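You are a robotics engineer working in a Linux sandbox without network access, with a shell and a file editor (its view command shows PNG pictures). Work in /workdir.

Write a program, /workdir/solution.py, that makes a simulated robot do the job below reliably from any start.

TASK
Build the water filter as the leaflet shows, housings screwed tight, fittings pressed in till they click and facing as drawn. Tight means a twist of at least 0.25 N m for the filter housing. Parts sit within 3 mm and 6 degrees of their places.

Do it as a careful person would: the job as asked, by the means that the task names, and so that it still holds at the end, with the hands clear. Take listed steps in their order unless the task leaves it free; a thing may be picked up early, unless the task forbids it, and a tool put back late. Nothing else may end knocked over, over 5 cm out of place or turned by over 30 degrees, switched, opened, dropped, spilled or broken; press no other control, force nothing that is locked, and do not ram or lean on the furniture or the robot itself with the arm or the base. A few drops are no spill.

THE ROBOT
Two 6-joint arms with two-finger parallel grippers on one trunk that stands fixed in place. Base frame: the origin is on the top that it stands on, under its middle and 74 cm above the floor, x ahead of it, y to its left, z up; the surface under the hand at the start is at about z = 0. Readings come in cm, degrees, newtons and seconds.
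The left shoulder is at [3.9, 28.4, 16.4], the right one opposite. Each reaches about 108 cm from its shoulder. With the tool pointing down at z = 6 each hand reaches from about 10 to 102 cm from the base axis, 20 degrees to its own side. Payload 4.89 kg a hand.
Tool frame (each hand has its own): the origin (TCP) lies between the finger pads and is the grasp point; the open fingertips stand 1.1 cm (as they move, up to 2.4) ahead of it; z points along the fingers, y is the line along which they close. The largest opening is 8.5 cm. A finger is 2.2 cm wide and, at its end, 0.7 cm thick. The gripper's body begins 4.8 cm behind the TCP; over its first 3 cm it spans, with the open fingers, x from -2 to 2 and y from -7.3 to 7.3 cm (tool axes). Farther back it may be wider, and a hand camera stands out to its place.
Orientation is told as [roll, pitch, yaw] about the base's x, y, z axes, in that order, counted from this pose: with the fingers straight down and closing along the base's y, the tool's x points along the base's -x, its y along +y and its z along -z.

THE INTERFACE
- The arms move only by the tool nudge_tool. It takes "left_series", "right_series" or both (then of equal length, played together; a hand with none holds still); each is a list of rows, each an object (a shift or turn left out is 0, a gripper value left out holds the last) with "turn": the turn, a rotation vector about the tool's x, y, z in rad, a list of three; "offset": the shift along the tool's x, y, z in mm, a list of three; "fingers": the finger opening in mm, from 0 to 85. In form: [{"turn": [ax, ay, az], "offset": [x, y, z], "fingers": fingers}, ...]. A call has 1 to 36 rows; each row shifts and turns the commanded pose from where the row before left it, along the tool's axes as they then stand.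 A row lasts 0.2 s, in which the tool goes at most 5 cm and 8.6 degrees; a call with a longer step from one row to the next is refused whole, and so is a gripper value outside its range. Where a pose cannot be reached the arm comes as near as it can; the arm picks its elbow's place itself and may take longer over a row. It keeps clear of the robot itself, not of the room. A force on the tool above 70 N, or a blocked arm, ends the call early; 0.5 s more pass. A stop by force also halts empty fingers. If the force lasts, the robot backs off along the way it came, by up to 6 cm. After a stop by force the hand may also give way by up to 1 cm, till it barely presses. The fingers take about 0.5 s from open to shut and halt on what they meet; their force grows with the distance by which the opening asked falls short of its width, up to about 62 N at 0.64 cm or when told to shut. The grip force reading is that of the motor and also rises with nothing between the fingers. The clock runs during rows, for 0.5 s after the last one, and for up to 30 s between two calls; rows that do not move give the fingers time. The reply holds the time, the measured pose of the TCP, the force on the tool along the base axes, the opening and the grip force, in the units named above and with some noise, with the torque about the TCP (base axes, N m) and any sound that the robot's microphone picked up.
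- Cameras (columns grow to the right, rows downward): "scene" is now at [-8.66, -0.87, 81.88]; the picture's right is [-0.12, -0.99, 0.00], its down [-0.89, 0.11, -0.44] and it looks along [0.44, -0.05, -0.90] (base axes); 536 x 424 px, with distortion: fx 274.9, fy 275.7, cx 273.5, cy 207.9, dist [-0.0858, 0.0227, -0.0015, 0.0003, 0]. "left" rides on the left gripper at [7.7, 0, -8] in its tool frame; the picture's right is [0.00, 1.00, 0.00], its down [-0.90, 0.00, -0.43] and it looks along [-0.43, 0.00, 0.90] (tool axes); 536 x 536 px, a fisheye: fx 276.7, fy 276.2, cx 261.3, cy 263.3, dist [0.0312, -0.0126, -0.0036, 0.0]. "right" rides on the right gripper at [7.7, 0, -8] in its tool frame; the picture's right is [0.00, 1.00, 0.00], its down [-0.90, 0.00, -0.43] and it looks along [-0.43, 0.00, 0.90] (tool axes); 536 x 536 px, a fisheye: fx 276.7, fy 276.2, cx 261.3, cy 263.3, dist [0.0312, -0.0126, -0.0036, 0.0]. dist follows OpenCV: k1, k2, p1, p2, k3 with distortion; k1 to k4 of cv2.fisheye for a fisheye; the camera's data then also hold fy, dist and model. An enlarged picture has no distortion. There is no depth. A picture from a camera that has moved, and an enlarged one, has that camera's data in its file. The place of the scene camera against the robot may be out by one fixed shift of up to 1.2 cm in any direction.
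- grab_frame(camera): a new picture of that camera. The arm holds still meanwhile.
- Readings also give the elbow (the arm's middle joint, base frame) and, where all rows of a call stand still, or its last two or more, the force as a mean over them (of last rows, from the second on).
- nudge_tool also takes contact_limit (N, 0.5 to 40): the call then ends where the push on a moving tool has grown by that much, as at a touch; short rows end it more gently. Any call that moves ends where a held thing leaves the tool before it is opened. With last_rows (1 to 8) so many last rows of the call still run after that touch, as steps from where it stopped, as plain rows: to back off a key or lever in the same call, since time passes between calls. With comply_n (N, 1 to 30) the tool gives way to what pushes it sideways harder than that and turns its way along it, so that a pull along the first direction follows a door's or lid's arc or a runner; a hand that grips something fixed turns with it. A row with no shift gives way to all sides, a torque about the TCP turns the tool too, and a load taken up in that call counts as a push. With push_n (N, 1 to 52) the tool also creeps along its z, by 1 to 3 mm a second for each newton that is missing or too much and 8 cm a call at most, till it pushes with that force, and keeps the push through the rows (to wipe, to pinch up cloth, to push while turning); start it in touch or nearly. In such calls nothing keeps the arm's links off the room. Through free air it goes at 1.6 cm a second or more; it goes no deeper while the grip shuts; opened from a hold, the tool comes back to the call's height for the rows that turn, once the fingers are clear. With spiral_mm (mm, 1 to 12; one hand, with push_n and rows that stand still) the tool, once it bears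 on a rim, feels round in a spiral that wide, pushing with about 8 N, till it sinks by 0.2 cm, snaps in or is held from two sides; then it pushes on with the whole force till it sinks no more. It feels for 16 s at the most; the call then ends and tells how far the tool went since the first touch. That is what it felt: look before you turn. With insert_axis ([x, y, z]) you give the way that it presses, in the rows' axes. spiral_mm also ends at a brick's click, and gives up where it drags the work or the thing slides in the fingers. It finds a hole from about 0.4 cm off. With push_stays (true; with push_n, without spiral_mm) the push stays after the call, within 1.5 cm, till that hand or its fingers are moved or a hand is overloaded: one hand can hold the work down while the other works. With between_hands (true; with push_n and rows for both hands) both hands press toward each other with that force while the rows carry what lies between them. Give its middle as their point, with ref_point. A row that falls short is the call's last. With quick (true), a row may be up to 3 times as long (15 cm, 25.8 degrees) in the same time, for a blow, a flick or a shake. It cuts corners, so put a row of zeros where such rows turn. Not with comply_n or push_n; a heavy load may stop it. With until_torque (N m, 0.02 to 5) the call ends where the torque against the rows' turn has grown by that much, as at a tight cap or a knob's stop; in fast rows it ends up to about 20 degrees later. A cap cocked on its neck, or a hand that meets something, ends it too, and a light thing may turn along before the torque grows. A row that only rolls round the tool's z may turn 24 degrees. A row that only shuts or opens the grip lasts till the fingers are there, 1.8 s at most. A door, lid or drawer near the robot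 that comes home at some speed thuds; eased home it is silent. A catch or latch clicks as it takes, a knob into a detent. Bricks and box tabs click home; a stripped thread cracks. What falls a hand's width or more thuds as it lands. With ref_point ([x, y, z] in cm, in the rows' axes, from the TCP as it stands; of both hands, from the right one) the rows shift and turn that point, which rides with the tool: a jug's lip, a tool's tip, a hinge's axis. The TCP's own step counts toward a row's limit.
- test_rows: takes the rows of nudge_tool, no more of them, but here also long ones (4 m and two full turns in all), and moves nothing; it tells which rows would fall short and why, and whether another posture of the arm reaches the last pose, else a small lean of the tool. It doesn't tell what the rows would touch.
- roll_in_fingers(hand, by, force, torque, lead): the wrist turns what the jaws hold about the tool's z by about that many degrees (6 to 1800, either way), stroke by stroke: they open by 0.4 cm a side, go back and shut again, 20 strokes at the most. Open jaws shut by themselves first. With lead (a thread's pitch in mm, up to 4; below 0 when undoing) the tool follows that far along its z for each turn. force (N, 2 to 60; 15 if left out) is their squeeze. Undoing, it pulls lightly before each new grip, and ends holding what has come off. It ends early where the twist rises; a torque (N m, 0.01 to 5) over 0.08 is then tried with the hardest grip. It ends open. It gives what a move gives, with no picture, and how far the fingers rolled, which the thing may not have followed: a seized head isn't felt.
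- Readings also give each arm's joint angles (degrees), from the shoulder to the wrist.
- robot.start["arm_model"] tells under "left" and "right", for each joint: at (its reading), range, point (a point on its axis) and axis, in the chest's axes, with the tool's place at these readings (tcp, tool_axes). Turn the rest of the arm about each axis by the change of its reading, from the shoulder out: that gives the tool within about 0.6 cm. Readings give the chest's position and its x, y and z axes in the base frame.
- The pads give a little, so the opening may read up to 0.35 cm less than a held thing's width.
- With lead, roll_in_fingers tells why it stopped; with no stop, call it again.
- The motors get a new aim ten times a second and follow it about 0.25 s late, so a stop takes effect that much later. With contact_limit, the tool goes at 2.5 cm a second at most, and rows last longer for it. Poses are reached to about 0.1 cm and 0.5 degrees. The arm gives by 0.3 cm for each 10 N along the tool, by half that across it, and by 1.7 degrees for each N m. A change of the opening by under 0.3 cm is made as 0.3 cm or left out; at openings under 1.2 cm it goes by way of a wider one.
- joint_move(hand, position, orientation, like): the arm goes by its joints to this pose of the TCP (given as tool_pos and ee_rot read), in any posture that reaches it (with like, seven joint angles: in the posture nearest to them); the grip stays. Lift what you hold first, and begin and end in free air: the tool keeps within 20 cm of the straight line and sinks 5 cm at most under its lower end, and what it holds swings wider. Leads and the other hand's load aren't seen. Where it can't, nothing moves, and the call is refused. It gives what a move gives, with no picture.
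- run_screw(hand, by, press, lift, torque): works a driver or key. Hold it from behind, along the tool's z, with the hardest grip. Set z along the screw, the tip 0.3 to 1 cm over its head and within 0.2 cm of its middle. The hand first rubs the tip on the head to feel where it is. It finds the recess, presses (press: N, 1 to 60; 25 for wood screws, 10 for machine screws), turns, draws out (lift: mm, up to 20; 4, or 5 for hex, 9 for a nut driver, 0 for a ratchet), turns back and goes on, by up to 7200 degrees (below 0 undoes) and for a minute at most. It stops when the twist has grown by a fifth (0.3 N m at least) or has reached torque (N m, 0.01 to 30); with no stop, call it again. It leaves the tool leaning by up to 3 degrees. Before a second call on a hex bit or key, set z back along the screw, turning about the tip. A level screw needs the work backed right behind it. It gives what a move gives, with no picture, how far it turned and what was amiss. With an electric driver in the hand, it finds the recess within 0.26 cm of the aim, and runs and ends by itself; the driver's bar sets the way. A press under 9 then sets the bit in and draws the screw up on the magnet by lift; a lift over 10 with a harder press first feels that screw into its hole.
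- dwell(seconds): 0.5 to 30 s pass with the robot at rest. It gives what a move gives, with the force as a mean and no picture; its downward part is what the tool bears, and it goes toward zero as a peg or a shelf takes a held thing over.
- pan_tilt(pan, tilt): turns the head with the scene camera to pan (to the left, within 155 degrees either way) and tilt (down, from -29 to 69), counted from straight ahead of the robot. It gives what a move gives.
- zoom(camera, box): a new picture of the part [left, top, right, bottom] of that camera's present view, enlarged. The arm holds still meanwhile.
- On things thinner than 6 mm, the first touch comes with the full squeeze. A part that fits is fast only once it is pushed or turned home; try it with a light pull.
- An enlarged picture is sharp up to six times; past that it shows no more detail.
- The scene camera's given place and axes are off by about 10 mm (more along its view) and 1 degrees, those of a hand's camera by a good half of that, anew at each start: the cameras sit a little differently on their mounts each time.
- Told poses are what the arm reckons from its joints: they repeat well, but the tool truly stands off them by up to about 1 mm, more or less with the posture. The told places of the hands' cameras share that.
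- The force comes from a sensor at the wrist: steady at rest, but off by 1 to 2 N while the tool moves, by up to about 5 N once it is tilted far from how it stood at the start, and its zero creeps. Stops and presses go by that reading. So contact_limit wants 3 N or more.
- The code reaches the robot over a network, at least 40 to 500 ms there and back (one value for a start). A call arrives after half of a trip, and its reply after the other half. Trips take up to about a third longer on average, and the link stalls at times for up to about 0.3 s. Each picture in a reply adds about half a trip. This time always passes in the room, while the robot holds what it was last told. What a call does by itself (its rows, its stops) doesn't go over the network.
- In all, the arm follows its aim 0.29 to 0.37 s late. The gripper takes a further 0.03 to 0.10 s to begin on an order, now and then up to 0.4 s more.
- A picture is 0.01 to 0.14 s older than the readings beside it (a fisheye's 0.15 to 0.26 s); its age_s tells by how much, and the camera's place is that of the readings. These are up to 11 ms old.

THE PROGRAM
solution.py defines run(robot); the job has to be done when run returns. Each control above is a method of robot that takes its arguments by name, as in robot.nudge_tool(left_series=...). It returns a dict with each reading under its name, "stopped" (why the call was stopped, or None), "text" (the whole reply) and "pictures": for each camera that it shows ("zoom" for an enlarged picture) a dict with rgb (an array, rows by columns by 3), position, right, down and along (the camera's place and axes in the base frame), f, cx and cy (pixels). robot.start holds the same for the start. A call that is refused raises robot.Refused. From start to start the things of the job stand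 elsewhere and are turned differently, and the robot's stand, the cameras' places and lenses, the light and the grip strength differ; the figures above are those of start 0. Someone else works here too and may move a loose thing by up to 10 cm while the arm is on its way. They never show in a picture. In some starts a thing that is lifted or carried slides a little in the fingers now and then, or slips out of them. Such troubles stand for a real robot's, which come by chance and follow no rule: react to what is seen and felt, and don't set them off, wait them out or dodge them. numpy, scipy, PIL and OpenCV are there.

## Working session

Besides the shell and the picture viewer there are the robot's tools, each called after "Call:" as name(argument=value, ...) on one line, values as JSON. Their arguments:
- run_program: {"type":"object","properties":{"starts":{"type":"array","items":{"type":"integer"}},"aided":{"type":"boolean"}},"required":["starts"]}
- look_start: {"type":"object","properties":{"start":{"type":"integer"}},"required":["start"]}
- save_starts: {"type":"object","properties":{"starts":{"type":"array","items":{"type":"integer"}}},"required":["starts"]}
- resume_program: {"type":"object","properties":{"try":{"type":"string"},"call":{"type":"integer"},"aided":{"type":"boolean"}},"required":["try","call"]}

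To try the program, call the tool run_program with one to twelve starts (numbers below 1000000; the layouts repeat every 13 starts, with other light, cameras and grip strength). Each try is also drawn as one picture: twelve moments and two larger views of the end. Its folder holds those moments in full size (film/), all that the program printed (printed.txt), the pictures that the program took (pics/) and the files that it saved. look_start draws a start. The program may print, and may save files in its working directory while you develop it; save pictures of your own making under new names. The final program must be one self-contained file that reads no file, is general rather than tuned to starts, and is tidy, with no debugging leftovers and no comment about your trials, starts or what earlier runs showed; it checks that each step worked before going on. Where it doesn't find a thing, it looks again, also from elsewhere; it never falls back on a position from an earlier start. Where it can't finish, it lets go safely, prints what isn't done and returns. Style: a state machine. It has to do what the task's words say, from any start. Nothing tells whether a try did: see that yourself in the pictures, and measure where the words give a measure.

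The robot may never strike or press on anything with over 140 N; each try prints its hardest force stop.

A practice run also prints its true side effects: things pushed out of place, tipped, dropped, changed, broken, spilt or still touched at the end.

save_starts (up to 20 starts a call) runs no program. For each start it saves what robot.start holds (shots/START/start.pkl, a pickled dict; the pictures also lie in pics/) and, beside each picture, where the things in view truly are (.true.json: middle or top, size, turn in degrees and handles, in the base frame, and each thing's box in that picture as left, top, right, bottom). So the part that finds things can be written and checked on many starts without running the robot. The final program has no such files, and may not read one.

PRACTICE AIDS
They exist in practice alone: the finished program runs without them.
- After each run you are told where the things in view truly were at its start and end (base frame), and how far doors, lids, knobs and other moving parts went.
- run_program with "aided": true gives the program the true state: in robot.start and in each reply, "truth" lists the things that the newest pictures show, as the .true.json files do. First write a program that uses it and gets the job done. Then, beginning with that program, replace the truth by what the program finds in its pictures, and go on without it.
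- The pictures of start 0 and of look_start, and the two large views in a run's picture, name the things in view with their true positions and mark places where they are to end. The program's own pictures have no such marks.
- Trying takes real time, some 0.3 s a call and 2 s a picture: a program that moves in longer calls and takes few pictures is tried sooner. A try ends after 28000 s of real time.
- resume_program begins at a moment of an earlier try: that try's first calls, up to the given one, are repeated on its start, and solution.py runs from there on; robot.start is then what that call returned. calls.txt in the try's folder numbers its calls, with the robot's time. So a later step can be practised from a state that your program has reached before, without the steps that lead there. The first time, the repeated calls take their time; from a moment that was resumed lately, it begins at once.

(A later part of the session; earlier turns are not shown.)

```bash
cd /workdir && cat src/40_arm.py src/50_motion.py
```

```text
# ------------------------------------------------------------------------------------ the arms

DOWN = np.diag([-1.0, 1.0, -1.0])
PAD_LENGTH, PAD_HALF_WIDTH, WIDEST = 3.75, 1.1, 8.5
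CAMERA_MOUNT = pose((7.7, 0, -8), np.array([[0, 1, 0], [-0.9015, 0, -0.4329], [-0.4329, 0, 0.9015]]).T)
ROW_SHIFT, ROW_TURN, ROWS_PER_CALL = 4.6, 8.2, 36


def fingertip(opening):
    """How far the fingertips stand ahead of the TCP."""
    return np.sqrt(5.715 ** 2 - (opening / 2 - 0.535) ** 2) - 3.265


def pad_marks(opening):
    """The lines of the finger pads that show sharply to the hand's own camera."""
    lines = np.array([[(1.1, 0.145, -3.6), (1.1, 0.145, -0.4)], [(1.1, 0.655, -3.4), (1.1, 0.655, -0.5)],
                      [(-1.1, 0, -3.5), (-1.1, 0, -0.5)], [(1.1, 0.1, -0.3), (1.1, 0.6, -0.3)],
                      [(1.1, 0.2, -3.69), (1.1, 0.6, -3.69)]]) + (0, opening / 2, fingertip(opening))
    return Shape(lines=np.vstack([lines, lines * (1, -1, 1)]), step=0.06)


class Gripper:
    """The gripper at one opening: as a shape that hides things, and as balls that may not touch any."""

    _known = {}

    @classmethod
    def at(cls, opening):
        opening = round(float(np.clip(opening, 0, WIDEST)) * 20) / 20
        if opening not in cls._known:
            cls._known[opening] = cls(opening)
        return cls._known[opening]

    def __init__(self, opening):
        y, tip = opening / 2, fingertip(opening)
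        knuckle, pivot = np.array([0, y + 0.8, tip - 4.5]), np.array([0, 1.3, -8.0])
        elbow = np.array([0, y + 2.75, tip - 5.25])
        crank = np.array([0, np.interp(opening, (0, 4, 8.5), (5.8, 6.3, 6.6)), -6.5 - 0.29 * opening])
        pad = [(x, y + dy, tip - dz, 0) for x in (-1.1, -0.37, 0.37, 1.1) for dy in (0, 0.7)
               for dz in (0, 0.55, 1.2, 2.0, 2.9, PAD_LENGTH)]
        finger = [(x, y + 1.35, tip - dz, 0) for x in (-0.8, 0, 0.8) for dz in (0.75, 1.5, 2.4, 3.3)]
        for start, end, count, spread in ((knuckle, pivot, 6, (-1.3, 0, 1.3)), (knuckle, elbow, 3, (-0.7, 0.7)),
                                          (elbow, crank, 5, (-0.6, 0.6))):
            for k, centre in enumerate(np.linspace(start, end, count)):
                finger += [np.r_[centre + X * x * (0.65 if k == 0 else 1), 0.65] for x in spread]
        finger += [(0, 1, -6.4, 1.6), (0, 2.4, -8.5, 2.1), (-3.9, 0.8, -9.9, 1.7), (-3.9, 0.8, -11.3, 1.7),
                   (8.2, 0.9, -10.2, 1.95), (2.3, 1.6, -11.7, 1.3), (-2.3, 1.6, -11.7, 1.3)]
        half = np.vstack([pad, finger])
        self.balls = np.vstack([half, half * (1, -1, 1, 1), [(5.3, 0, -12, 1)],
                                [(0, 0, z, 4) for z in (-13.5, -16, -19, -22)]])
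        self.hull = self.balls[(self.balls[:, 3] > 1) | (np.arange(len(self.balls)) % 3 == 0)]
        self.on_pad = np.zeros(len(self.balls), bool)
        self.on_pad[:len(pad)] = self.on_pad[len(half):len(half) + len(pad)] = True
        boxes = [box((-1.15, s * y, tip - PAD_LENGTH - 0.5), (1.15, s * (y + 1.4), tip)) for s in (-1, 1)]
        boxes.append(box((-2, -2.6, -11), (2, 2.6, -4.8)))
        tubes = [tube((a + X * x) * (1, s, 1), (b + X * x) * (1, s, 1), 0.75) for s in (-1, 1)
                 for a, b, x in ((knuckle, pivot, 1.25), (knuckle, pivot, 0), (knuckle, elbow, 0.7), (elbow, crank, 0.6))]
        self.shape = Shape(tubes, boxes)


class Link:
    """The line to the robot. It keeps the newest readings."""

    def __init__(self, robot):
        self.robot, self.readings = robot, robot.start

    def call(self, tool, **arguments):
        reply = getattr(self.robot, tool)(**arguments)
        if 'left_tool_pos' in reply:
            self.readings = reply
        return reply


class Arm:
    """One arm: its readings, its kinematics, and moves along given poses."""

    def __init__(self, link, side):
        self.link, self.side = link, side
        start = link.robot.start
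        model, self.real = start['arm_model'][side], [0, 1, 3, 4, 5, 6]
        chest = pose(start['chest position'], np.array(start['chest axes']).T)
        self.points = carry(chest, model['point'])[self.real]
        self.axes = unit(np.array(model['axis'])[self.real] @ chest[:3, :3].T)
        self.zero, self.limits = np.array(model['at'])[self.real], np.array(model['range'])[self.real]
        self.home = chest @ pose(model['tcp'], Rotation.from_matrix(np.array(model['tool_axes']).T).as_matrix())
        p, a = self.points, self.axes
        self.wrist = p[5] + a[5] * ((p[4] - p[5]) @ a[5])
        self.outward = 1 if side == 'left' else -1
        self.aim, self.opening = self.T, self.width
        self.camera = Camera(side, start['pictures'][side])

    def reading(self, name):
        return np.array(self.link.readings[f'{self.side}_{name}'], float)

    @property
    def T(self):
        return pose(self.reading('tool_pos'), Rotation.from_euler('xyz', self.reading('ee_rot'), True).as_matrix() @ DOWN)

    @property
    def q(self):
        return self.reading('joint angles')[self.real]

    @property
    def width(self):
        return float(self.reading('grip_width'))

    def joints(self, T, margin=4.0):
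        """The joint angles for a tool pose in the arm's usual posture; None if it can't be taken."""
        p, a = self.points, self.axes
        G = T @ inverse(self.home)
        wrist = carry(G, self.wrist)
        out, offset = (wrist - p[0]) * (1, 1, 0), (self.wrist - p[0]) @ a[1]
        if np.linalg.norm(out) < abs(offset) + 3:
            return None
        lean = np.degrees(np.arccos(offset / np.linalg.norm(out)))
        t0 = angle_about(a[0], a[1], out) - lean * np.sign(angle_about(a[0], a[1], self.wrist - p[0]))
        back = turn(a[0], -t0)
        wrist, R = p[0] + back @ (wrist - p[0]), back @ G[:3, :3]
        hinge = np.cross(a[1], R @ a[5])
        if np.linalg.norm(hinge) < 0.25:
            return None
        bend = angle_about(a[1], a[4], unit(hinge) * np.sign(a[4] @ np.cross(a[1], a[5])))
        level = turn(a[1], bend)
        t4 = angle_about(a[4], a[5], level.T @ R @ a[5])
        t5 = angle_about(a[5], a[4], turn(a[4], -t4) @ level.T @ R @ a[4])
        upper, fore, span = (v - a[1] * (v @ a[1]) for v in
                             (p[2] - p[1], p[3] - p[2], wrist + level @ (p[3] - self.wrist) - p[1]))
        cos = (span @ span - upper @ upper - fore @ fore) / (2 * np.linalg.norm(upper) * np.linalg.norm(fore))
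        if abs(cos) > 0.97:
            return None
        rest = angle_about(a[1], upper, fore)
        fold = np.sign(rest) * np.degrees(np.arccos(cos)) - rest
        t1 = angle_about(a[1], upper + turn(a[1], fold) @ fore, span)
        q = self.zero + [t0, t1, fold * np.sign(a[2] @ a[1]), (bend - t1 - fold) * np.sign(a[3] @ a[1]), t4, t5]
        middle = self.limits.mean(axis=1)
        q = middle + wrap(q - middle)
        return q if ((q > self.limits[:, 0] + margin) & (q < self.limits[:, 1] - margin)).all() else None

    def bones(self, q):
        """The links as (start, end, radius), from the foot to the wrist."""
        p, frames, G = self.points, [], np.eye(4)
        for point, axis, degrees in zip(p, self.axes, q - self.zero):
            G = G @ pivoted(np.eye(4), turn(axis, degrees), point)
            frames.append(G)
        shoulder, elbow, forearm, hinge, wrist = (carry(frames[k], v) for k, v in
                                                  ((0, p[1]), (1, p[2]), (2, p[3]), (3, p[4]), (4, self.wrist)))
        upper = carry(frames[1], p[2] + self.axes[1] * ((p[1] - p[2]) @ self.axes[1]))
        return [(p[0] * (1, 1, 0), p[0], 7.0), (p[0], shoulder, 7.0), (shoulder, upper, 6.0), (upper, elbow, 6.5),
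                (elbow, forearm, 4.6), (forearm, hinge, 4.6), (hinge - 0.15 * (wrist - hinge), wrist, 4.6)]

    def pieces(self):
        """The arm and its gripper as they now stand, as (shape, pose)."""
        links = Shape([tube(a - r * unit(b - a), b + r * unit(b - a), r) for a, b, r in self.bones(self.q)])
        return [(links, np.eye(4)), (Gripper.at(self.width).shape, self.T)]

    def solids(self):
        """The arm and a generous cover of its gripper, which the other arm has to keep clear of."""
        return self.pieces()[:1] + [(Shape([tube((2, 0, -24), (2, 0, 4), 10)]), self.T)]

    def rolled(self, T, last_joint):
        """T turned about the tool's z so that the last joint stands at that angle."""
        q = self.joints(T, -6)
        if q is None:
            return None
        return T @ pose(R=turn(Z, (last_joint - q[5]) * np.sign(self.axes[5] @ self.home[:3, 2])))

    def line(self, A, B, spacing=1.5):
        """Poses along the straight way from A to B, on which the last joint stays within its range."""
        qa, qb = self.joints(A, -6), self.joints(B, -6)
        if qa is None or qb is None:
            return None
        tilt = turn_vector(swing(A[:3, 2], B[:3, 2]))
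        n = int(max(np.linalg.norm(B[:3, 3] - A[:3, 3]) / spacing, np.linalg.norm(tilt) / 2.5,
                    abs(qb[5] - qa[5]) / 2.5)) + 1
        poses = []
        for s in np.arange(1, n) / n:
            R = Rotation.from_rotvec(tilt * s, True).as_matrix() @ A[:3, :3]
            poses.append(self.rolled(pose(A[:3, 3] + s * (B[:3, 3] - A[:3, 3]), R), qa[5] + s * (qb[5] - qa[5])))
            if poses[-1] is None:
                return None
        return poses + [B]

    def rows(self, poses, opening=None):
        rows, last = [], self.aim
        for T in poses:
            step = inverse(last) @ T
            rows.append({'offset': (10 * step[:3, 3]).tolist(), 'turn': np.radians(turn_vector(step[:3, :3])).tolist()})
            if opening is not None:
                rows[-1]['fingers'] = 10 * float(np.clip(opening, 0, WIDEST))
            last = T
        return rows

    def play(self, poses, opening=None, **options):
        """Moves through the poses, one row each. Returns the last reply."""
        for k in range(0, len(poses), ROWS_PER_CALL):
            batch = poses[k:k + ROWS_PER_CALL]
            reply = self.link.call('nudge_tool', **{self.side + '_series': self.rows(batch, opening)}, **options)
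            self.opening = self.opening if opening is None else opening
            self.aim = batch[-1]
            if reply['stopped'] or 'measured one' in reply['text'] or 'out of reach' in reply['text'] or 'push_n' in options or 'comply_n' in options:
                self.aim = self.T
                break
        return reply

    def straight(self, T, stride=2.5, opening=None, rest=0, **options):
        """A short straight move, followed by `rest` rows of standing still."""
        A = self.aim
        spin = turn_vector(A[:3, :3].T @ T[:3, :3])
        n = int(max(np.linalg.norm(T[:3, 3] - A[:3, 3]) / stride, np.linalg.norm(spin) / ROW_TURN)) + 1
        poses = [pose(A[:3, 3] + s * (T[:3, 3] - A[:3, 3]), A[:3, :3] @ Rotation.from_rotvec(spin * s, True).as_matrix())
                 for s in np.arange(1, n + 1) / n]
        return self.play(poses + [T] * rest, opening, **options)

    def settle(self, T):
        """Moves to a pose close by, and makes up for what the readings show to be left over."""
        self.straight(T, rest=1)
        for _ in range(2):
            error = inverse(self.T) @ T
            if np.linalg.norm(error[:3, 3]) < 0.05 and np.linalg.norm(turn_vector(error[:3, :3])) < 0.3:
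                break
            self.aim = self.T
            self.straight(T, rest=1)

    def fingers(self, opening):
        return self.play([self.aim], opening)


def bone_balls(bones):
    return np.vstack([np.c_[np.linspace(a, b, n), np.full(n, r)] for a, b, r in bones
                      for n in [2 + int(np.linalg.norm(b - a) / r + 0.01)]])


def bone_gap(balls, bones):
    """The least distance between balls and bones."""
    start, end, radius = (np.array(v) for v in zip(*bones))
    span, sight = end - start, balls[:, None, :3] - start
    part = np.clip((sight * span).sum(axis=2) / (span * span).sum(axis=1), 0, 1)
    return (np.linalg.norm(sight - part[..., None] * span, axis=2) - radius - balls[:, 3:]).min()


def paced(start, poses, strides):
    """Picks from closely spaced poses those that make rows of at most the given strides."""
    rows, last = [], start
    for T, ahead, stride in zip(poses, poses[1:], strides):
        step = inverse(last) @ ahead
        if np.linalg.norm(step[:3, 3]) > stride or np.linalg.norm(turn_vector(step[:3, :3])) > ROW_TURN:
            rows.append(T)
            last = T
    return rows + poses[-1:]


# ------------------------------------------------------------------------ moving among things

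MAST = Shape([tube((0, 0, 0), (0, 0, 5), 5.0), tube((-3.5, 0, 10), (-11, 0, 80), 3.0)], [box((-8, -2.5, 4), (3, 2.5, 13))])
WAY_MARGIN, LINK_MARGIN = 1.3, 2.0
CLEAR_SIGHT = turn(Y, -12) @ Z


class Trouble(Exception):
    """A step did not go as planned."""


def share_in_sight(eye, shape, T, bodies):
    points = carry(T, shape.skin()[::max(1, len(shape.skin()) // 24), :3])
    hidden = np.zeros(len(points), bool)
    for other, place in bodies:
        back = inverse(place)
        hidden |= other.first_hit(carry(back, eye), carry(back, points)) < 0.98
    return 1 - hidden.mean()


class World:
    """What is known about the table: the filter base, the boards, the parts, and the room around."""

    def __init__(self):
        self.base, self.boards, self.things, self.room = None, {}, [], []

    def bodies(self, *without):
        fixed = [(BOARDS[side], T) for side, T in self.boards.items()] + [(BASE, self.base)]
        return fixed + [(thing.kind.shape, thing.T) for thing in self.things if thing not in without]


class Hand(Arm):
    """An arm that finds its own way among the things, with or without a load."""

    def __init__(self, link, side, world):
        super().__init__(link, side)
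        self.world, self.other = world, None
        self.held, self.grip = None, None

    def link_gaps(self, poses):
        """How far the arm keeps from the room and the robot at each pose; None if one can't be taken."""
        hull, links, own = Gripper.at(WIDEST).hull, [], []
        for T, gripper in zip(poses, posed(hull, poses)):
            q = self.joints(T)
            if q is None:
                return None
            bones = self.bones(q)
            links.append(np.vstack([bone_balls(bones[2:]), gripper]))
            own.append(min(bone_gap(gripper, bones[:3] + bones[4:5]), bone_gap(bone_balls(bones[5:]), bones[:3])))
        links = np.array(links)
        links_only = gaps(links[:, :-len(hull)], self.world.bodies(self.held)).min(axis=1)
        room = gaps(links, self.world.room + [(MAST, np.eye(4))] + self.other.solids(), table=False).min(axis=1)
        return np.minimum(np.minimum(own, links_only), room)

    def can_take(self, poses):
        found = self.link_gaps(poses)
        return found is not None and found.min() >= LINK_MARGIN

    def tool_gaps(self, poses, opening, load=None, without=()):
        """How far the gripper and its load (thing, pose in the tool's frame) keep from the things."""
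        balls = Gripper.at(opening).balls
        if load is not None:
            balls, without = np.vstack([balls, posed(load[0].kind.shape.skin(), [load[1]])[0]]), (*without, load[0])
        return gaps(posed(balls, poses), self.world.bodies(*without) + self.world.room).min(axis=1)

    def routes(self, A, B, opening, load=None):
        """Clear ways from A to B, the low ones first, each as the poses of its rows."""
        ends = self.tool_gaps([A, B], opening, load)
        link_ends = self.link_gaps([A, B])
        link_need = min(LINK_MARGIN, link_ends.min() - 0.3) if link_ends is not None else LINK_MARGIN
        low, high = sorted((A[2, 3], B[2, 3]))
        heights = [h for h in np.r_[np.arange(low + 3, high, 4), high + np.array([0, 2.5, 5, 8, 12, 16, 21, 27])] if h < 50]
        vias = [[]] + [[shifted(T, Z * (h - T[2, 3])) for T in (A, B) if T[2, 3] < h] for h in heights]
        for h in (max(high, 24), max(high, 34), 42):
            rise = [shifted(T, Z * max(h - T[2, 3], 0)) for T in (A, B)]
            vias += [[rise[0]] + [shifted(T, X * (x - T[0, 3])) for T in rise] + [rise[1]] for x in (32, 40)]
        for via in vias:
            stops = [A] + via + [B]
            legs = [self.line(a, b) for a, b in zip(stops, stops[1:])]
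            if any(leg is None for leg in legs):
                continue
            poses = sum(legs, [])
            places = np.array(poses)[:, :3, 3]
            need = np.minimum(WAY_MARGIN, np.minimum(*(gap - 0.1 + 0.2 * np.linalg.norm(places - T[:3, 3], axis=1)
                                                       for gap, T in zip(ends, (A, B)))))
            free = self.tool_gaps(poses, opening, load)
            if (free < need).any():
                continue
            links = self.link_gaps(poses)
            if links is not None and links.min() >= link_need:
                strides = np.clip(1.3 * np.minimum(free, links + 0.5), 1.5, ROW_SHIFT)
                rows, start = [], A
                for leg in legs:
                    rows += paced(start, leg, strides[:len(leg)])
                    start, strides = leg[-1], strides[len(leg):]
                yield rows

    def route(self, A, B, opening, load=None):
        return next(self.routes(A, B, opening, load), None)

    def travel(self, T, opening=None, rest=1):
        """Goes to T by a clear way. Returns False, without moving, if there is none."""
        load = (self.held, self.grip) if self.held else None
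        for rows in itertools.islice(self.routes(self.aim, T, max(opening or 0, self.width), load), 4):
            probe = [rows[k] for k in np.unique(np.linspace(0, len(rows) - 1, ROWS_PER_CALL).round().astype(int))]
            if 'fall short' not in self.link.call('test_rows', **{self.side + '_series': self.rows(probe)})['text']:
                self.expect_free(self.play(rows + [T] * rest, opening))
                return True
        return False

    def picture(self, point, width):
        """An enlarged picture of what lies round the point."""
        box = self.camera.box_around(self.T @ CAMERA_MOUNT, point, width)
        reply = self.link.call('zoom', camera=self.side, box=box)
        return View(self.camera, reply['pictures']['zoom'], self.pieces() + self.other.pieces())

    def look(self, point, distance, width, earlier=(), subject=None):
        """Goes where the point shows from another side than in the earlier views, and takes a picture.

        With a subject (shape, pose, bodies around it), it prefers places from which little of that is hidden."""
        before, now, offers = [unit(point - view.eye) for view in earlier], self.q, []
        for lean, count in ((0, 1), (18, 6), (34, 12)):
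            for azimuth in np.arange(count) * 360 / count:
                sight = turn(Z, azimuth) @ turn(Y, lean) @ -Z
                eye = point - distance * sight
                worth = min([angle(sight, old) for old in before] + [45]) if before else -lean
                if subject:
                    worth += 70 * share_in_sight(eye, *subject)
                for roll in range(0, 360, 45):
                    R = turn(Z, roll) @ DOWN
                    R = swing(R @ CLEAR_SIGHT, sight) @ R
                    T = pose(eye - R @ CAMERA_MOUNT[:3, 3], R)
                    q = self.joints(T, 10)
                    if q is not None:
                        offers.append((0.07 * np.abs(q - now).max() + 0.1 * angle(R[:, 2], -Z) - worth, len(offers), T))
        for _, _, T in sorted(offers):
            if self.tool_gaps([T], self.width)[0] > 2.5 and self.can_take([T]) and self.travel(T, rest=2):
                return self.picture(point, width)
        return None

    @staticmethod
    def expect_free(reply):
        if reply['stopped'] or 'out of reach' in reply['text']:
            raise Trouble(f"the move ended early ({reply['stopped'] or 'out of reach'})")
```

```bash
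cd /workdir && cat pv.py sv.py t3.py ov.py mont.py tt.py; cat exp/e15.py exp/d2.py exp/h1.py
```

```text
# offline: survey data -> views
from ov import *
import types
STARTS=[13,14,15,16,17,18,19,20,21,22,23,24,25,27]
def load(start):
    D=pickle.load(open(glob.glob('runs/02[23]_start%d/log.pkl'%start)[-1],'rb')); st=D['start']
    w=World(); link=Link(types.SimpleNamespace(start=st)); H={h:Hand(link,h,w) for h in('left','right')}; H['left'].other=H['right']; H['right'].other=H['left']
    cams={h:a.camera for h,a in H.items()}; cams['scene']=Camera('scene',st['pictures']['scene']); V={}
    for e in D['log']:
        link.readings=e['readings']; v=View(cams[e['cam']],e['pic'],H['left'].pieces()+H['right'].pieces()); V.setdefault((e['cam'],e['tag']),[]).append(v)
        if e['cam']!='scene': v.tool=H[e['cam']].T; v.w=H[e['cam']].width
    return st,cams,V,w,H
from ov import *
D=pickle.load(open(glob.glob('runs/*_start%s/log.pkl'%sys.argv[1])[-1],'rb')); ims=[]
for e in D['log']:
    if e['tag']=='pad' or (len(sys.argv)>2 and e['tag'] not in sys.argv[2:]): continue
    im=e['pic']['rgb'][...,::-1]; im=(255*np.clip(im/np.percentile(im,99.7),0,1)**.7).astype(np.uint8); ims.append(cv2.resize(im,None,fx=.7,fy=.7,interpolation=cv2.INTER_AREA)); print(e['tag'],e['cam'],e['box'],im.shape,np.round(e['pic']['position']),round(e['pic']['f']),e['readings']['time_s'])
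sheet(ims,4,'v/a.png')
from pv import *
ims=[]
for s in STARTS[int(sys.argv[1]):int(sys.argv[2])]:
    st,cams,V,w,H=load(s); vs=V['scene','scene']; t=time.time(); b=[t for t in st['truth'] if 'base' in t['name']][0]
    C=search(BASE,'any',[flat_pose(0,0,y) for y in range(0,360,4)],grid((15,-22),(48,22),.7),vs[:1],.5,6)
    C=[fit(BASE,T,vs[:1],[.5,.3,.15],(1,1,.01,.01,.01,5)) for T in C]; sc=[agreement(BASE,T,vs[:1],reach=.12)[0] for T in C]; B=C[np.argmax(sc)]
    print(s,'base',show(B),b['centre'],b['yaw'],np.sort(sc)[::-1].round(2),'%.1f'%(time.time()-t)); t=time.time(); items=[(BASE,B)]
    for v,sg in ((vs[1],1),(vs[2],-1)):
        C=search(BOARD,'wood',[flat_pose(0,0,y) for y in range(-44,46,4)],grid((22,14),(52,48),.8)*(1,sg,1),[v],.6,4)
        C=[fit(BOARD,T,[v],[.6,.3,.15],(1,1,.01,.01,.01,5)) for T in C]; sc=[agreement(BOARD,T,[v],reach=.15)[0]*painted(BOARD,T,[v],'wood') for T in C]; T=C[np.argmax(sc)]; items.append((BOARD,T))
        print('  board',show(T),np.sort(sc)[::-1].round(2),'%.1f'%(time.time()-t)); t=time.time()
    v=vs[3]; C=search(LEAFLET,'any',[flat_pose(0,0,y)@pose(R=turn(Y,30)) for y in range(-30,31,3)],grid((44,-35),(72,35),.9),[v],.7,6)
    C=[fit(LEAFLET,T,[v],[.8,.4,.2],(2,2,.3,.5,3,5)) for T in C]; sc=[agreement(LEAFLET,T,[v],reach=.2)[0] for T in C]; T=C[np.argmax(sc)]; items.append((LEAFLET,T))
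    print('  leaflet',show(T),np.sort(sc)[::-1].round(2),'%.1f'%(time.time()-t)); ims.append(draw(v,items,scale=.7))
sheet(ims,4,'v/a.png')
# offline helpers: load the program's modules, draw overlays
import glob,pickle,time,json,os,sys
for _f in sorted(glob.glob('/workdir/src/*.py')): exec(compile(open(_f).read(),_f,'exec'))
def draw(view,items,scale=1.5,g=.65,crop=None):
    im=view.rgb[...,::-1]; im=(255*np.clip(im/np.percentile(im,99.7),0,1)**g).astype(np.uint8)
    o=np.zeros(2)
    if crop is not None:
        u=view.project(np.array(crop[0],float)); h=crop[1]/2*view.f/np.linalg.norm(view.eye-crop[0]); scale=crop[2]/2/h; o=u-h
        im=cv2.warpAffine(im,np.array([[scale,0,-o[0]*scale],[0,scale,-o[1]*scale]]),(crop[2],crop[2]),flags=cv2.INTER_CUBIC)
    else:
        im=cv2.warpAffine(im,np.array([[scale,0,0],[0,scale,0.]]),(int(im.shape[1]*scale),int(im.shape[0]*scale)),flags=cv2.INTER_CUBIC)
    for it in items:
        ol=Outline(view,it[0],it[1])
        for u,s in zip(view.project(carry(it[1],ol.points)),ol.side):
            cv2.circle(im,tuple(np.round((u-o)*scale*8).astype(int)),8,(it[2] if len(it)>2 else (0,0,255) if s else (0,255,255)),-1,cv2.LINE_AA,3)
    return im
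def sheet(ims,cols,out):
    h=max(i.shape[0] for i in ims); w=max(i.shape[1] for i in ims)
    ims=[np.pad(i,((0,h-i.shape[0]),(0,w-i.shape[1]),(0,0))) for i in ims]
    while len(ims)%cols: ims.append(np.zeros_like(ims[0]))
    cv2.imwrite(out,np.vstack([np.hstack(ims[i:i+cols]) for i in range(0,len(ims),cols)]))
def show(T): return '%s tilt %.1f yaw %.1f'%(T[:3,3].round(2),angle(T[:3,2],Z),np.degrees(np.arctan2(T[1,0],T[0,0])))
np.set_printoptions(suppress=True,precision=3,linewidth=170)
import sys,cv2,numpy as np,glob,os
# mont.py cols size out files...
cols=int(sys.argv[1]); sz=int(sys.argv[2]); out=sys.argv[3]; fs=sys.argv[4:]
ims=[]
for f in fs:
    im=cv2.imread(f)
    if im is None: print('missing',f); continue
    s=sz/max(im.shape[:2]); im=cv2.resize(im,None,fx=s,fy=s,interpolation=cv2.INTER_AREA if s<1 else cv2.INTER_CUBIC)
    if os.environ.get('G'): im=(255*np.clip(im/np.percentile(im,99.5),0,1)**float(os.environ['G'])).astype(np.uint8)
    c=np.zeros((sz,sz,3),np.uint8); c[:im.shape[0],:im.shape[1]]=im[:sz,:sz]
    cv2.putText(c,os.path.basename(f)[:-4],(3,16),0,0.5,(0,255,255),1); ims.append(c)
while len(ims)%cols: ims.append(np.zeros_like(ims[0]))
cv2.imwrite(out,np.vstack([np.hstack(ims[i:i+cols]) for i in range(0,len(ims),cols)]))
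import json,glob
def truth(s):
    T={}
    for f in sorted(glob.glob(f'/workdir/shots/{s}/pics/*.true.json')):
        for t in json.load(open(f))['things']: T[(t['name'],tuple(t['centre']))]=t
    return list(T.values())
if __name__=='__main__':
  for s in range(13):
    print(s,' '.join('%s%s(%.0f,%.0f,%.1f)'%((t['name'].split()[0][:2] if 'cartridge' in t['name'] and 'plug' not in t['name'] else t['name'].split()[-1][:2].upper()),'/%d'%t['tilt'] if t.get('tilt') else '',*t['centre'])+('y%d'%t['yaw'] if 'base' in t['name'] else '') for t in truth(s) if 'gasket' not in t['name']))
import pickle,time
def run(robot):
    t0=time.time(); log=[]; w=World(); link=Link(robot); hands={h:Hand(link,h,w) for h in('left','right')}
    hands['left'].other=hands['right']; hands['right'].other=hands['left']
    call=link.call
    def logged(tool,**k):
        r=call(tool,**k)
        if tool=='zoom': log.append(dict(cam=k['camera'],box=k['box'],pic=r['pictures']['zoom'],tag=tag[0],readings={k:v for k,v in link.readings.items() if k not in('pictures','truth')}))
        return r
    link.call=logged; tag=['scene']
    TT=robot.start['truth']; b=[t for t in TT if 'base' in t['name']][0]; w.base=flat_pose(*b['centre'][:2],b['yaw'])
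    g=sorted([t['centre'] for t in TT if 'gasket' in t['name']],key=lambda c:c[1])[1]
    c=[t['centre'] for t in TT if 'collar' in t['name']]; c=c[0] if c else [29.2,-45,0]
    zones={'left':np.array([g[0]+10,g[1],2]),'right':np.array([c[0]+10,c[1]+7.5,2])}
    w.room=[(Shape(boxes=[box((56,-60,0),(90,60,12)),box((61,-60,0),(90,60,28)),box((73,-60,0),(90,60,100)),box((-50,max(g[1]+27,56),0),(100,90,100)),box((23,-60,0),(60,60,19))]),np.eye(4))]
    sp=robot.start['pictures']['scene']; cam=Camera('scene',sp)
    for p,wd in(((30,0,2),66),((38,30,1),66),((38,-30,1),66),((62,0,12),90)): link.call('zoom',camera='scene',box=cam.box_around(told_pose(sp),np.array(p,float),wd))
    for h,a in hands.items():
        a.travel(pose([42,30*a.outward,40],DOWN),5)
    for h,a in hands.items():
        vs=[]; tag[0]='base'
        for k in range(3): vs.append(a.look(carry(w.base,[0,0,3]),42,40,vs))
        tag[0]='pad'; a.picture(carry(a.T,[0,0,.5]),10); vs=[]; tag[0]='zone'
        for k in range(3): vs.append(a.look(zones[h],46,44,vs))
        a.travel(pose([42,36*a.outward,40],DOWN))
    st=dict(robot.start)
    pickle.dump(dict(start=st,log=log),open('log.pkl','wb')); print('real',round(time.time()-t0))

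import pickle,time,types
np.set_printoptions(suppress=True,precision=2,linewidth=170)
def show(T): return '%s tilt %.1f yaw %.1f'%(T[:3,3].round(2),angle(T[:3,2],Z),np.degrees(np.arctan2(T[1,0],T[0,0])))
def tool_down(yaw): return turn(Z,yaw)@DOWN
def extra(r): return ' | '.join(l for l in r['text'].split('\n') if l and not l.split(':')[0].strip().startswith(('left_','right_','time_s','chest','head','left joints','right joints')))[:420]
def brief(r,h): return 'z%.2f F%s T%s w%.2f g%.0f %s'%(r[h+'_tool_pos'][2],np.array(r[h+'_force']),np.array(r[h+'_wrist_torque']),r[h+'_grip_width'],r[h+'_grip_force'],extra(r))
class Th:
    def __init__(s,shape,T): s.kind=types.SimpleNamespace(shape=shape); s.T=T
SH=dict(gasket=GASKET,cartridge=CARTRIDGE,plug=PLUG,housing=HOUSING,elbow=ELBOW,gauge=GAUGE,collar=COLLAR,spout=SPOUT)
class Dev:
    def __init__(s,robot,start,state=None):
        st=pickle.load(open('/workdir/shots/%d/start.pkl'%start,'rb')); s.world=World()
        s.link=Link(types.SimpleNamespace(start=st)); s.arms={h:Hand(s.link,h,s.world) for h in('left','right')}; s.link.robot=robot; s.link.readings=robot.start; s.log=[]
        s.S=pickle.load(open(state,'rb')) if state else {}
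        for h,a in s.arms.items(): a.aim=a.T; a.opening=a.width; a.camera.fix=s.S.get('fix'+h,np.eye(4)); a.other=s.arms['left' if h=='right' else 'right']
        s.TT=robot.start['truth']; b=s.get('base')[0]; s.world.base=flat_pose(*b['centre'][:2],b['yaw'])
        for t in s.TT:
            n=t['name'].split()[-1]
            if n in SH: s.world.things.append(Th(SH[n],pose(np.array(t['centre'])-SH[n].centre)) if t.get('tilt',0)<20 else Th(Shape([tube((0,0,0),(0,0,2*t['centre'][2]-1),max(t['size'])/2)]),pose(t['centre'][:2]+[0]))); s.world.things[-1].name=t['name']
        s.world.room=[(Shape(boxes=[box((53,-20,0),(70,30,12)),box((60,-20,0),(75,30,27)),box((-50,58,0),(100,70,100))]),np.eye(4))]
    def get(s,n): return sorted([t for t in s.TT if n in t['name']],key=lambda t:t['centre'][1])
    def thing(s,c): return min(s.world.things,key=lambda t:np.linalg.norm(t.T[:2,3]-c[:2]))
    def go(s,h,T,opening=None,rest=2):
        if not s.arms[h].travel(T,opening,rest): raise Trouble('no way '+show(T))
    def zoom(s,h,P,w,name):
        a=s.arms[h]
        pic=s.link.call('zoom',camera=h,box=a.camera.box_around(a.T@CAMERA_MOUNT,np.array(P,float),w))['pictures']['zoom']
        s.log.append(dict(name=name,hand=h,pic=pic,T={k:b.T for k,b in s.arms.items()},q={k:b.q for k,b in s.arms.items()},w=a.width))
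        cv2.imwrite(name+'.png',pic['rgb'][...,::-1])
        return View(a.camera,pic,[p for b in s.arms.values() for p in b.pieces()])
    def look(s,h,P,dist,az,el,name,w):
        for da in(0,30,-30,60,-60,90,-90,130,-130,180):
            R=turn(Z,az+da+180)@turn(Y,25.65-el)@DOWN; al=R@CAMERA_MOUNT[:3,2]; T=pose(np.array(P)-al*dist-R@CAMERA_MOUNT[:3,3],R)
            if s.arms[h].can_take([T]) and s.arms[h].travel(T,rest=2): return s.zoom(h,P,w,name)
        raise Trouble('no look')
    def calib(s,h):
        B=s.world.base; a=s.arms[h]; c=carry(B,[0,0,4]); a.fingers(5)
        vs=[s.look(h,c+[4,0,0],dist,az,el,f'{h}cal{i}',w) for i,(az,el,dist,w) in enumerate([(180,0,45,40),(100,35,38,38),(260,35,38,38)])]
        s.go(h,pose([28,14*a.outward,32],DOWN)); m=s.zoom(h,carry(a.T,[0,0,.5]),10,h+'pad'); m.robot_pieces=[]
        B=calibrate(a.camera,B,vs,[],[1,.6,.4,.25,.15,.08]); B=calibrate(a.camera,B,vs,[(m,pad_marks(a.width),a.T)],[.12,.08,.05,.04])
        print('calib',h,show(B),a.camera.fix[:3,3],turn_vector(a.camera.fix[:3,:3]),np.array(agreement(BASE,B,vs))); s.S['B'+h]=s.world.base=B; s.S['fix'+h]=a.camera.fix; return B
    def near(s,h,shape,T,name,slack=(.5,.5,.05,1,1,5),tint=None,d=26):
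        c=carry(T,shape.centre); vs=[s.look(h,c,d,az,el,f'{name}{i}',2.4*shape.size+2) for i,(az,el) in enumerate(((180,0),(180+40*s.arms[h].outward,20)))]
        T=fit(shape,T,vs,[.3,.15,.08,.05],slack,tint=tint); print(name,show(T),np.array(agreement(shape,T,vs,tint=tint))); return T
    def inhand(s,h,name,tint=None,slack=(.4,.1,.2,3,6,3)):
        a=s.arms[h]; G=a.grip; shape=a.held.kind.shape; T=a.T@G; v=s.zoom(h,carry(T,shape.centre),2.4*shape.size+2,name)
        T=fit(shape,T,[v],[.2,.1,.05,.04],slack,tint=tint,axes=a.T[:3,:3]); G2=inverse(a.T)@T
        print(name,'shift',G2[:3,3]-G[:3,3],'turn',turn_vector(G2[:3,:3]@G[:3,:3].T),np.array(agreement(shape,T,[v],tint=tint))); a.grip=G2; return G2
    def save(s): pickle.dump(s.log,open('log.pkl','wb')); pickle.dump(s.S,open('S.pkl','wb'))
def err(a,T): e=inverse(T)@a.T; return '%s %s'%(e[:3,3],turn_vector(e[:3,:3]))
def vertical(a,T,z,**k): return a.straight(shifted(T,Z*(z-T[2,3])),**k)
def relfit(d,h,Q,name,tint=None,slack=(.3,.15,.2,4,6,4),w=13):
    a=d.arms[h]; shape=a.held.kind.shape; T=a.T@a.grip; v=d.zoom(h,carry(d.world.base,Q)+Z*1.5,w,name); B0=d.world.base
    oth=[(t.kind.shape,t.T) for t in d.world.things if t is not a.held]
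    T2=fit(shape,T,[v],[.15,.08,.05,.03],slack,tint=tint,axes=a.T[:3,:3]); a.grip=inverse(a.T)@T2
    B=d.world.base=fit(BASE,B0,[v],[.15,.08,.05,.03],(.3,.3,.2,.3,.3,1),others=oth+[(shape,T2)])
    print(name,'part',a.T[:3,:3].T@(T2[:3,3]-T[:3,3]),turn_vector(a.T[:3,:3].T@T2[:3,:3]@T[:3,:3].T@a.T[:3,:3]),'%.2f'%agreement(shape,T2,[v],tint=tint)[0],'base',carry(B,Q)-carry(B0,Q),'%.2f'%agreement(BASE,B,[v],oth+[(shape,T2)])[0],'rel',carry(inverse(B),T2[:3,3])-Q)
def aim_part(a,goal):
    T=a.aim@a.grip; T2=pose(goal[:3,3],swing(T[:3,2],goal[:3,2])@T[:3,:3]); return T2@inverse(a.grip)
def top_pick(d,h,th,z,opening,ask,name,tint=None,yaws=range(-180,180,15),pref=40,slack=(.5,.5,.01,.3,.3,.1)):
    a=d.arms[h]; T=th.T; shape=th.kind.shape; C=[]
    for yaw in yaws:
        P=pose(T[:3,3]+Z*z,tool_down(yaw)); ps=[P,shifted(P,Z*2),shifted(P,Z*4)]
        if a.can_take(ps): C.append((min(a.tool_gaps(ps,opening,without=[th]).min(),.8)-abs(wrap(yaw-pref))*1e-4,yaw))
    sc,yaw=max(C); R=tool_down(yaw); print(name,'yaw',yaw,'gap %.2f'%sc)
    up=max(shape.centre[2]*2-z+fingertip(opening)+1,2)
    d.go(h,pose(T[:3,3]+Z*(z+up),R),opening)
    v=d.zoom(h,carry(T,shape.centre),2.4*shape.size+3,name+'p'); T=th.T=fit(shape,T,[v],[.25,.12,.06,.03],slack,tint=tint); print(show(T),'%.2f'%agreement(shape,T,[v],tint=tint)[0])
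    P=pose(T[:3,3]+Z*z,R); a.straight(shifted(P,Z*.3),contact_limit=8); a.settle(P); print(' close',brief(a.fingers(ask),h)[:150]); a.held=th; a.grip=inverse(a.T)@T
    print(' lift',brief(vertical(a,P,P[2,3]+3,rest=2),h)[:150]); d.inhand(h,name+'h',tint); return P
def profile(a,step,n,limit,ref=0):
    for k in range(n):
        r=a.straight(shifted(a.aim,-Z*step),rest=2); F=np.array(r[a.side+'_force']); print('  aim %.2f z %.2f F%s w%.2f %s'%(a.aim[2,3]-ref,a.T[2,3]-ref,F.round(1),a.width,extra(r)))
        if F[2]>limit or r['stopped']: break
```

```bash
cd /workdir && python3 tt.py | cut -c1-900 | head -60
```

```text
0 BA(28,-3,2.5)y160 wh(44,31,5.3) PL/56(50,39,1.4) bl(35,31,5.3) PL(37,25,2.2) gr(40,37,5.3) PL(39,18,2.2) CO(29,-43,2.3) HO(45,-27,6.0) HO(45,-36,6.0) HO/90(46,-45,3.7) EL/90(36,-22,1.4) GA/90(31,-28,1.9)
1 BA(32,-1,2.5)y-142 wh(44,28,5.3) PL(37,36,2.4) bl(45,23,5.3) PL/41(51,32,1.2) gr(42,38,5.3) PL(37,21,2.4) CO(29,-43,2.3) HO/90(44,-27,3.7) HO/90(41,-36,3.7) HO/104(49,-45,3.6) EL/123(48,-34,1.9) GA/90(31,-38,1.9)
2 BA(28,-1,2.5)y-36 wh(49,25,5.3) PL(43,36,2.2) bl(42,18,5.3) PL(43,25,2.2) gr/90(37,45,1.6) PL(48,36,2.2) CO(29,-43,2.3) HO/90(47,-25,3.7) HO/90(47,-36,3.7) HO/90(49,-45,3.7) EL(29,-28,3.5) GA/90(30,-37,1.9)
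3 BA(25,-2,2.5)y-146 wh(47,28,5.3) PL(40,33,2.2) bl(44,21,5.3) PL(37,27,2.4) gr/90(46,45,1.7) PL/10(37,21,2.2) CO(30,-41,2.3) HO/90(46,-24,3.7) HO(46,-34,6.0) HO/90(47,-46,3.7) EL/90(32,-27,1.9) GA(30,-33,4.4)
4 BA(26,-8,2.5)y-11 wh(47,26,5.3) PL/9(36,27,2.2) bl/90(42,47,1.6) PL(45,21,2.2) gr(41,34,5.3) PL(42,28,2.2) CO(29,-43,2.3) HO/90(43,-19,2.7) HO/80(50,-35,3.5) HO/90(48,-43,3.7) EL/90(31,-26,1.9) GA/90(36,-47,1.9)
5 BA(32,-6,2.5)y-160 wh(46,25,5.3) PL(37,35,2.4) bl(46,16,5.3) PL(44,37,2.2) gr(49,37,5.3) PL(38,20,2.4) CO(30,-42,2.3) HO(46,-27,6.0) HO/90(48,-35,3.7) HO/90(44,-46,3.7) EL/90(32,-28,1.9) GA/90(33,-35,1.9)
6 BA(25,-6,2.5)y161 wh(39,28,5.3) PL(34,40,2.2) bl(38,21,5.3) PL(33,29,2.4) gr(34,34,5.3) PL(32,24,2.2) CO(24,-43,2.3) HO/90(33,-45,3.7) HO/90(38,-27,3.7) HO/90(43,-43,3.7) EL/90(40,-34,1.9) GA/90(27,-27,1.9)
7 BA(26,-0,2.5)y-179 wh(44,17,5.3) PL(39,30,2.2) bl(46,23,5.3) PL/7(50,40,1.2) gr(47,30,5.3) PL/122(36,14,1.2) HO/90(46,-26,3.7) HO(45,-36,6.0) HO/90(48,-44,3.7) EL/90(29,-28,1.9) GA/90(40,-38,1.9) SP/1(37,-32,9.6)
8 BA(31,5,2.5)y19 wh(49,48,5.3) PL/10(37,48,2.2) bl/90(47,21,1.7) PL/10(37,37,2.2) gr(43,43,5.3) PL(43,35,2.2) CO(29,-33,2.3) HO/90(48,-3,2.7) HO(44,-25,6.0) HO/90(47,-36,3.7) EL/90(31,-17,1.9) GA/90(29,-23,1.9)
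9 BA(26,-3,2.5)y-39 wh(48,28,5.3) PL(39,31,2.2) bl(43,20,5.3) PL(37,26,2.2) gr(44,40,5.3) PL/7(50,34,1.2) CO(29,-43,2.3) HO/90(44,-25,3.7) HO/90(48,-33,3.7) HO/90(48,-44,3.7) EL/90(34,-23,1.4) GA/90(41,-44,1.9)
10 BA(32,-2,2.5)y-20 wh(45,25,5.3) PL(40,37,2.2) bl/90(42,7,1.7) PL/8(50,28,1.2) gr(38,20,5.3) PL/7(50,36,1.2) CO(32,-47,2.3) HO/90(44,-29,3.7) HO(48,-39,6.0) HO/100(54,-49,3.4) EL/90(35,-33,1.9) GA/90(33,-28,1.9)
11 BA(24,-3,2.5)y22 wh(41,36,5.3) PL(36,37,2.2) bl(41,27,5.3) PL/41(40,20,1.2) gr(34,24,5.3) PL/8(38,46,1.2) CO(24,-38,2.3) HO(40,-22,6.0) HO(40,-30,6.0) HO/90(36,-40,3.7) EL(24,-23,3.5) GA(24,-30,4.4)
12 BA(29,6,2.5)y-32 wh(47,41,5.3) PL(36,41,2.2) bl(40,27,5.3) PL(42,48,2.2) gr(47,28,5.3) PL(42,42,2.2) CO(30,-35,2.3) HO(45,-19,6.0) HO/90(49,-29,3.7) HO/90(42,-37,3.7) EL/90(34,-12,0.9) GA/90(33,-20,1.9)
```

```bash
cd /workdir && python3 sv.py 14 zone base
```

```text
base left [136, 70, 386, 321] (536, 536, 3) [32. -1. 45.] 460 15.7
base left [135, 71, 385, 321] (536, 536, 3) [ 8. -1. 38.] 461 18.6
base left [137, 71, 387, 321] (536, 536, 3) [ 20. -21.  38.] 461 22.8
zone left [135, 70, 386, 321] (536, 536, 3) [26.  6. 40.] 458 26.6
zone left [135, 71, 386, 322] (536, 536, 3) [32. 16. 46.] 458 31.3
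zone left [136, 71, 387, 322] (536, 536, 3) [39.  3. 40.] 458 35.0
base right [135, 72, 385, 322] (536, 536, 3) [32. -1. 45.] 462 48.3
base right [135, 72, 385, 321] (536, 536, 3) [ 12. -13.  38.] 462 51.2
base right [135, 71, 385, 321] (536, 536, 3) [12. 11. 38.] 461 54.7
zone right [134, 70, 386, 321] (536, 536, 3) [ 26. -13.  40.] 455 58.5
zone right [135, 71, 386, 322] (536, 536, 3) [ 13. -35.  40.] 458 61.9
zone right [136, 71, 386, 322] (536, 536, 3) [ 17. -22.  40.] 461 64.7
```

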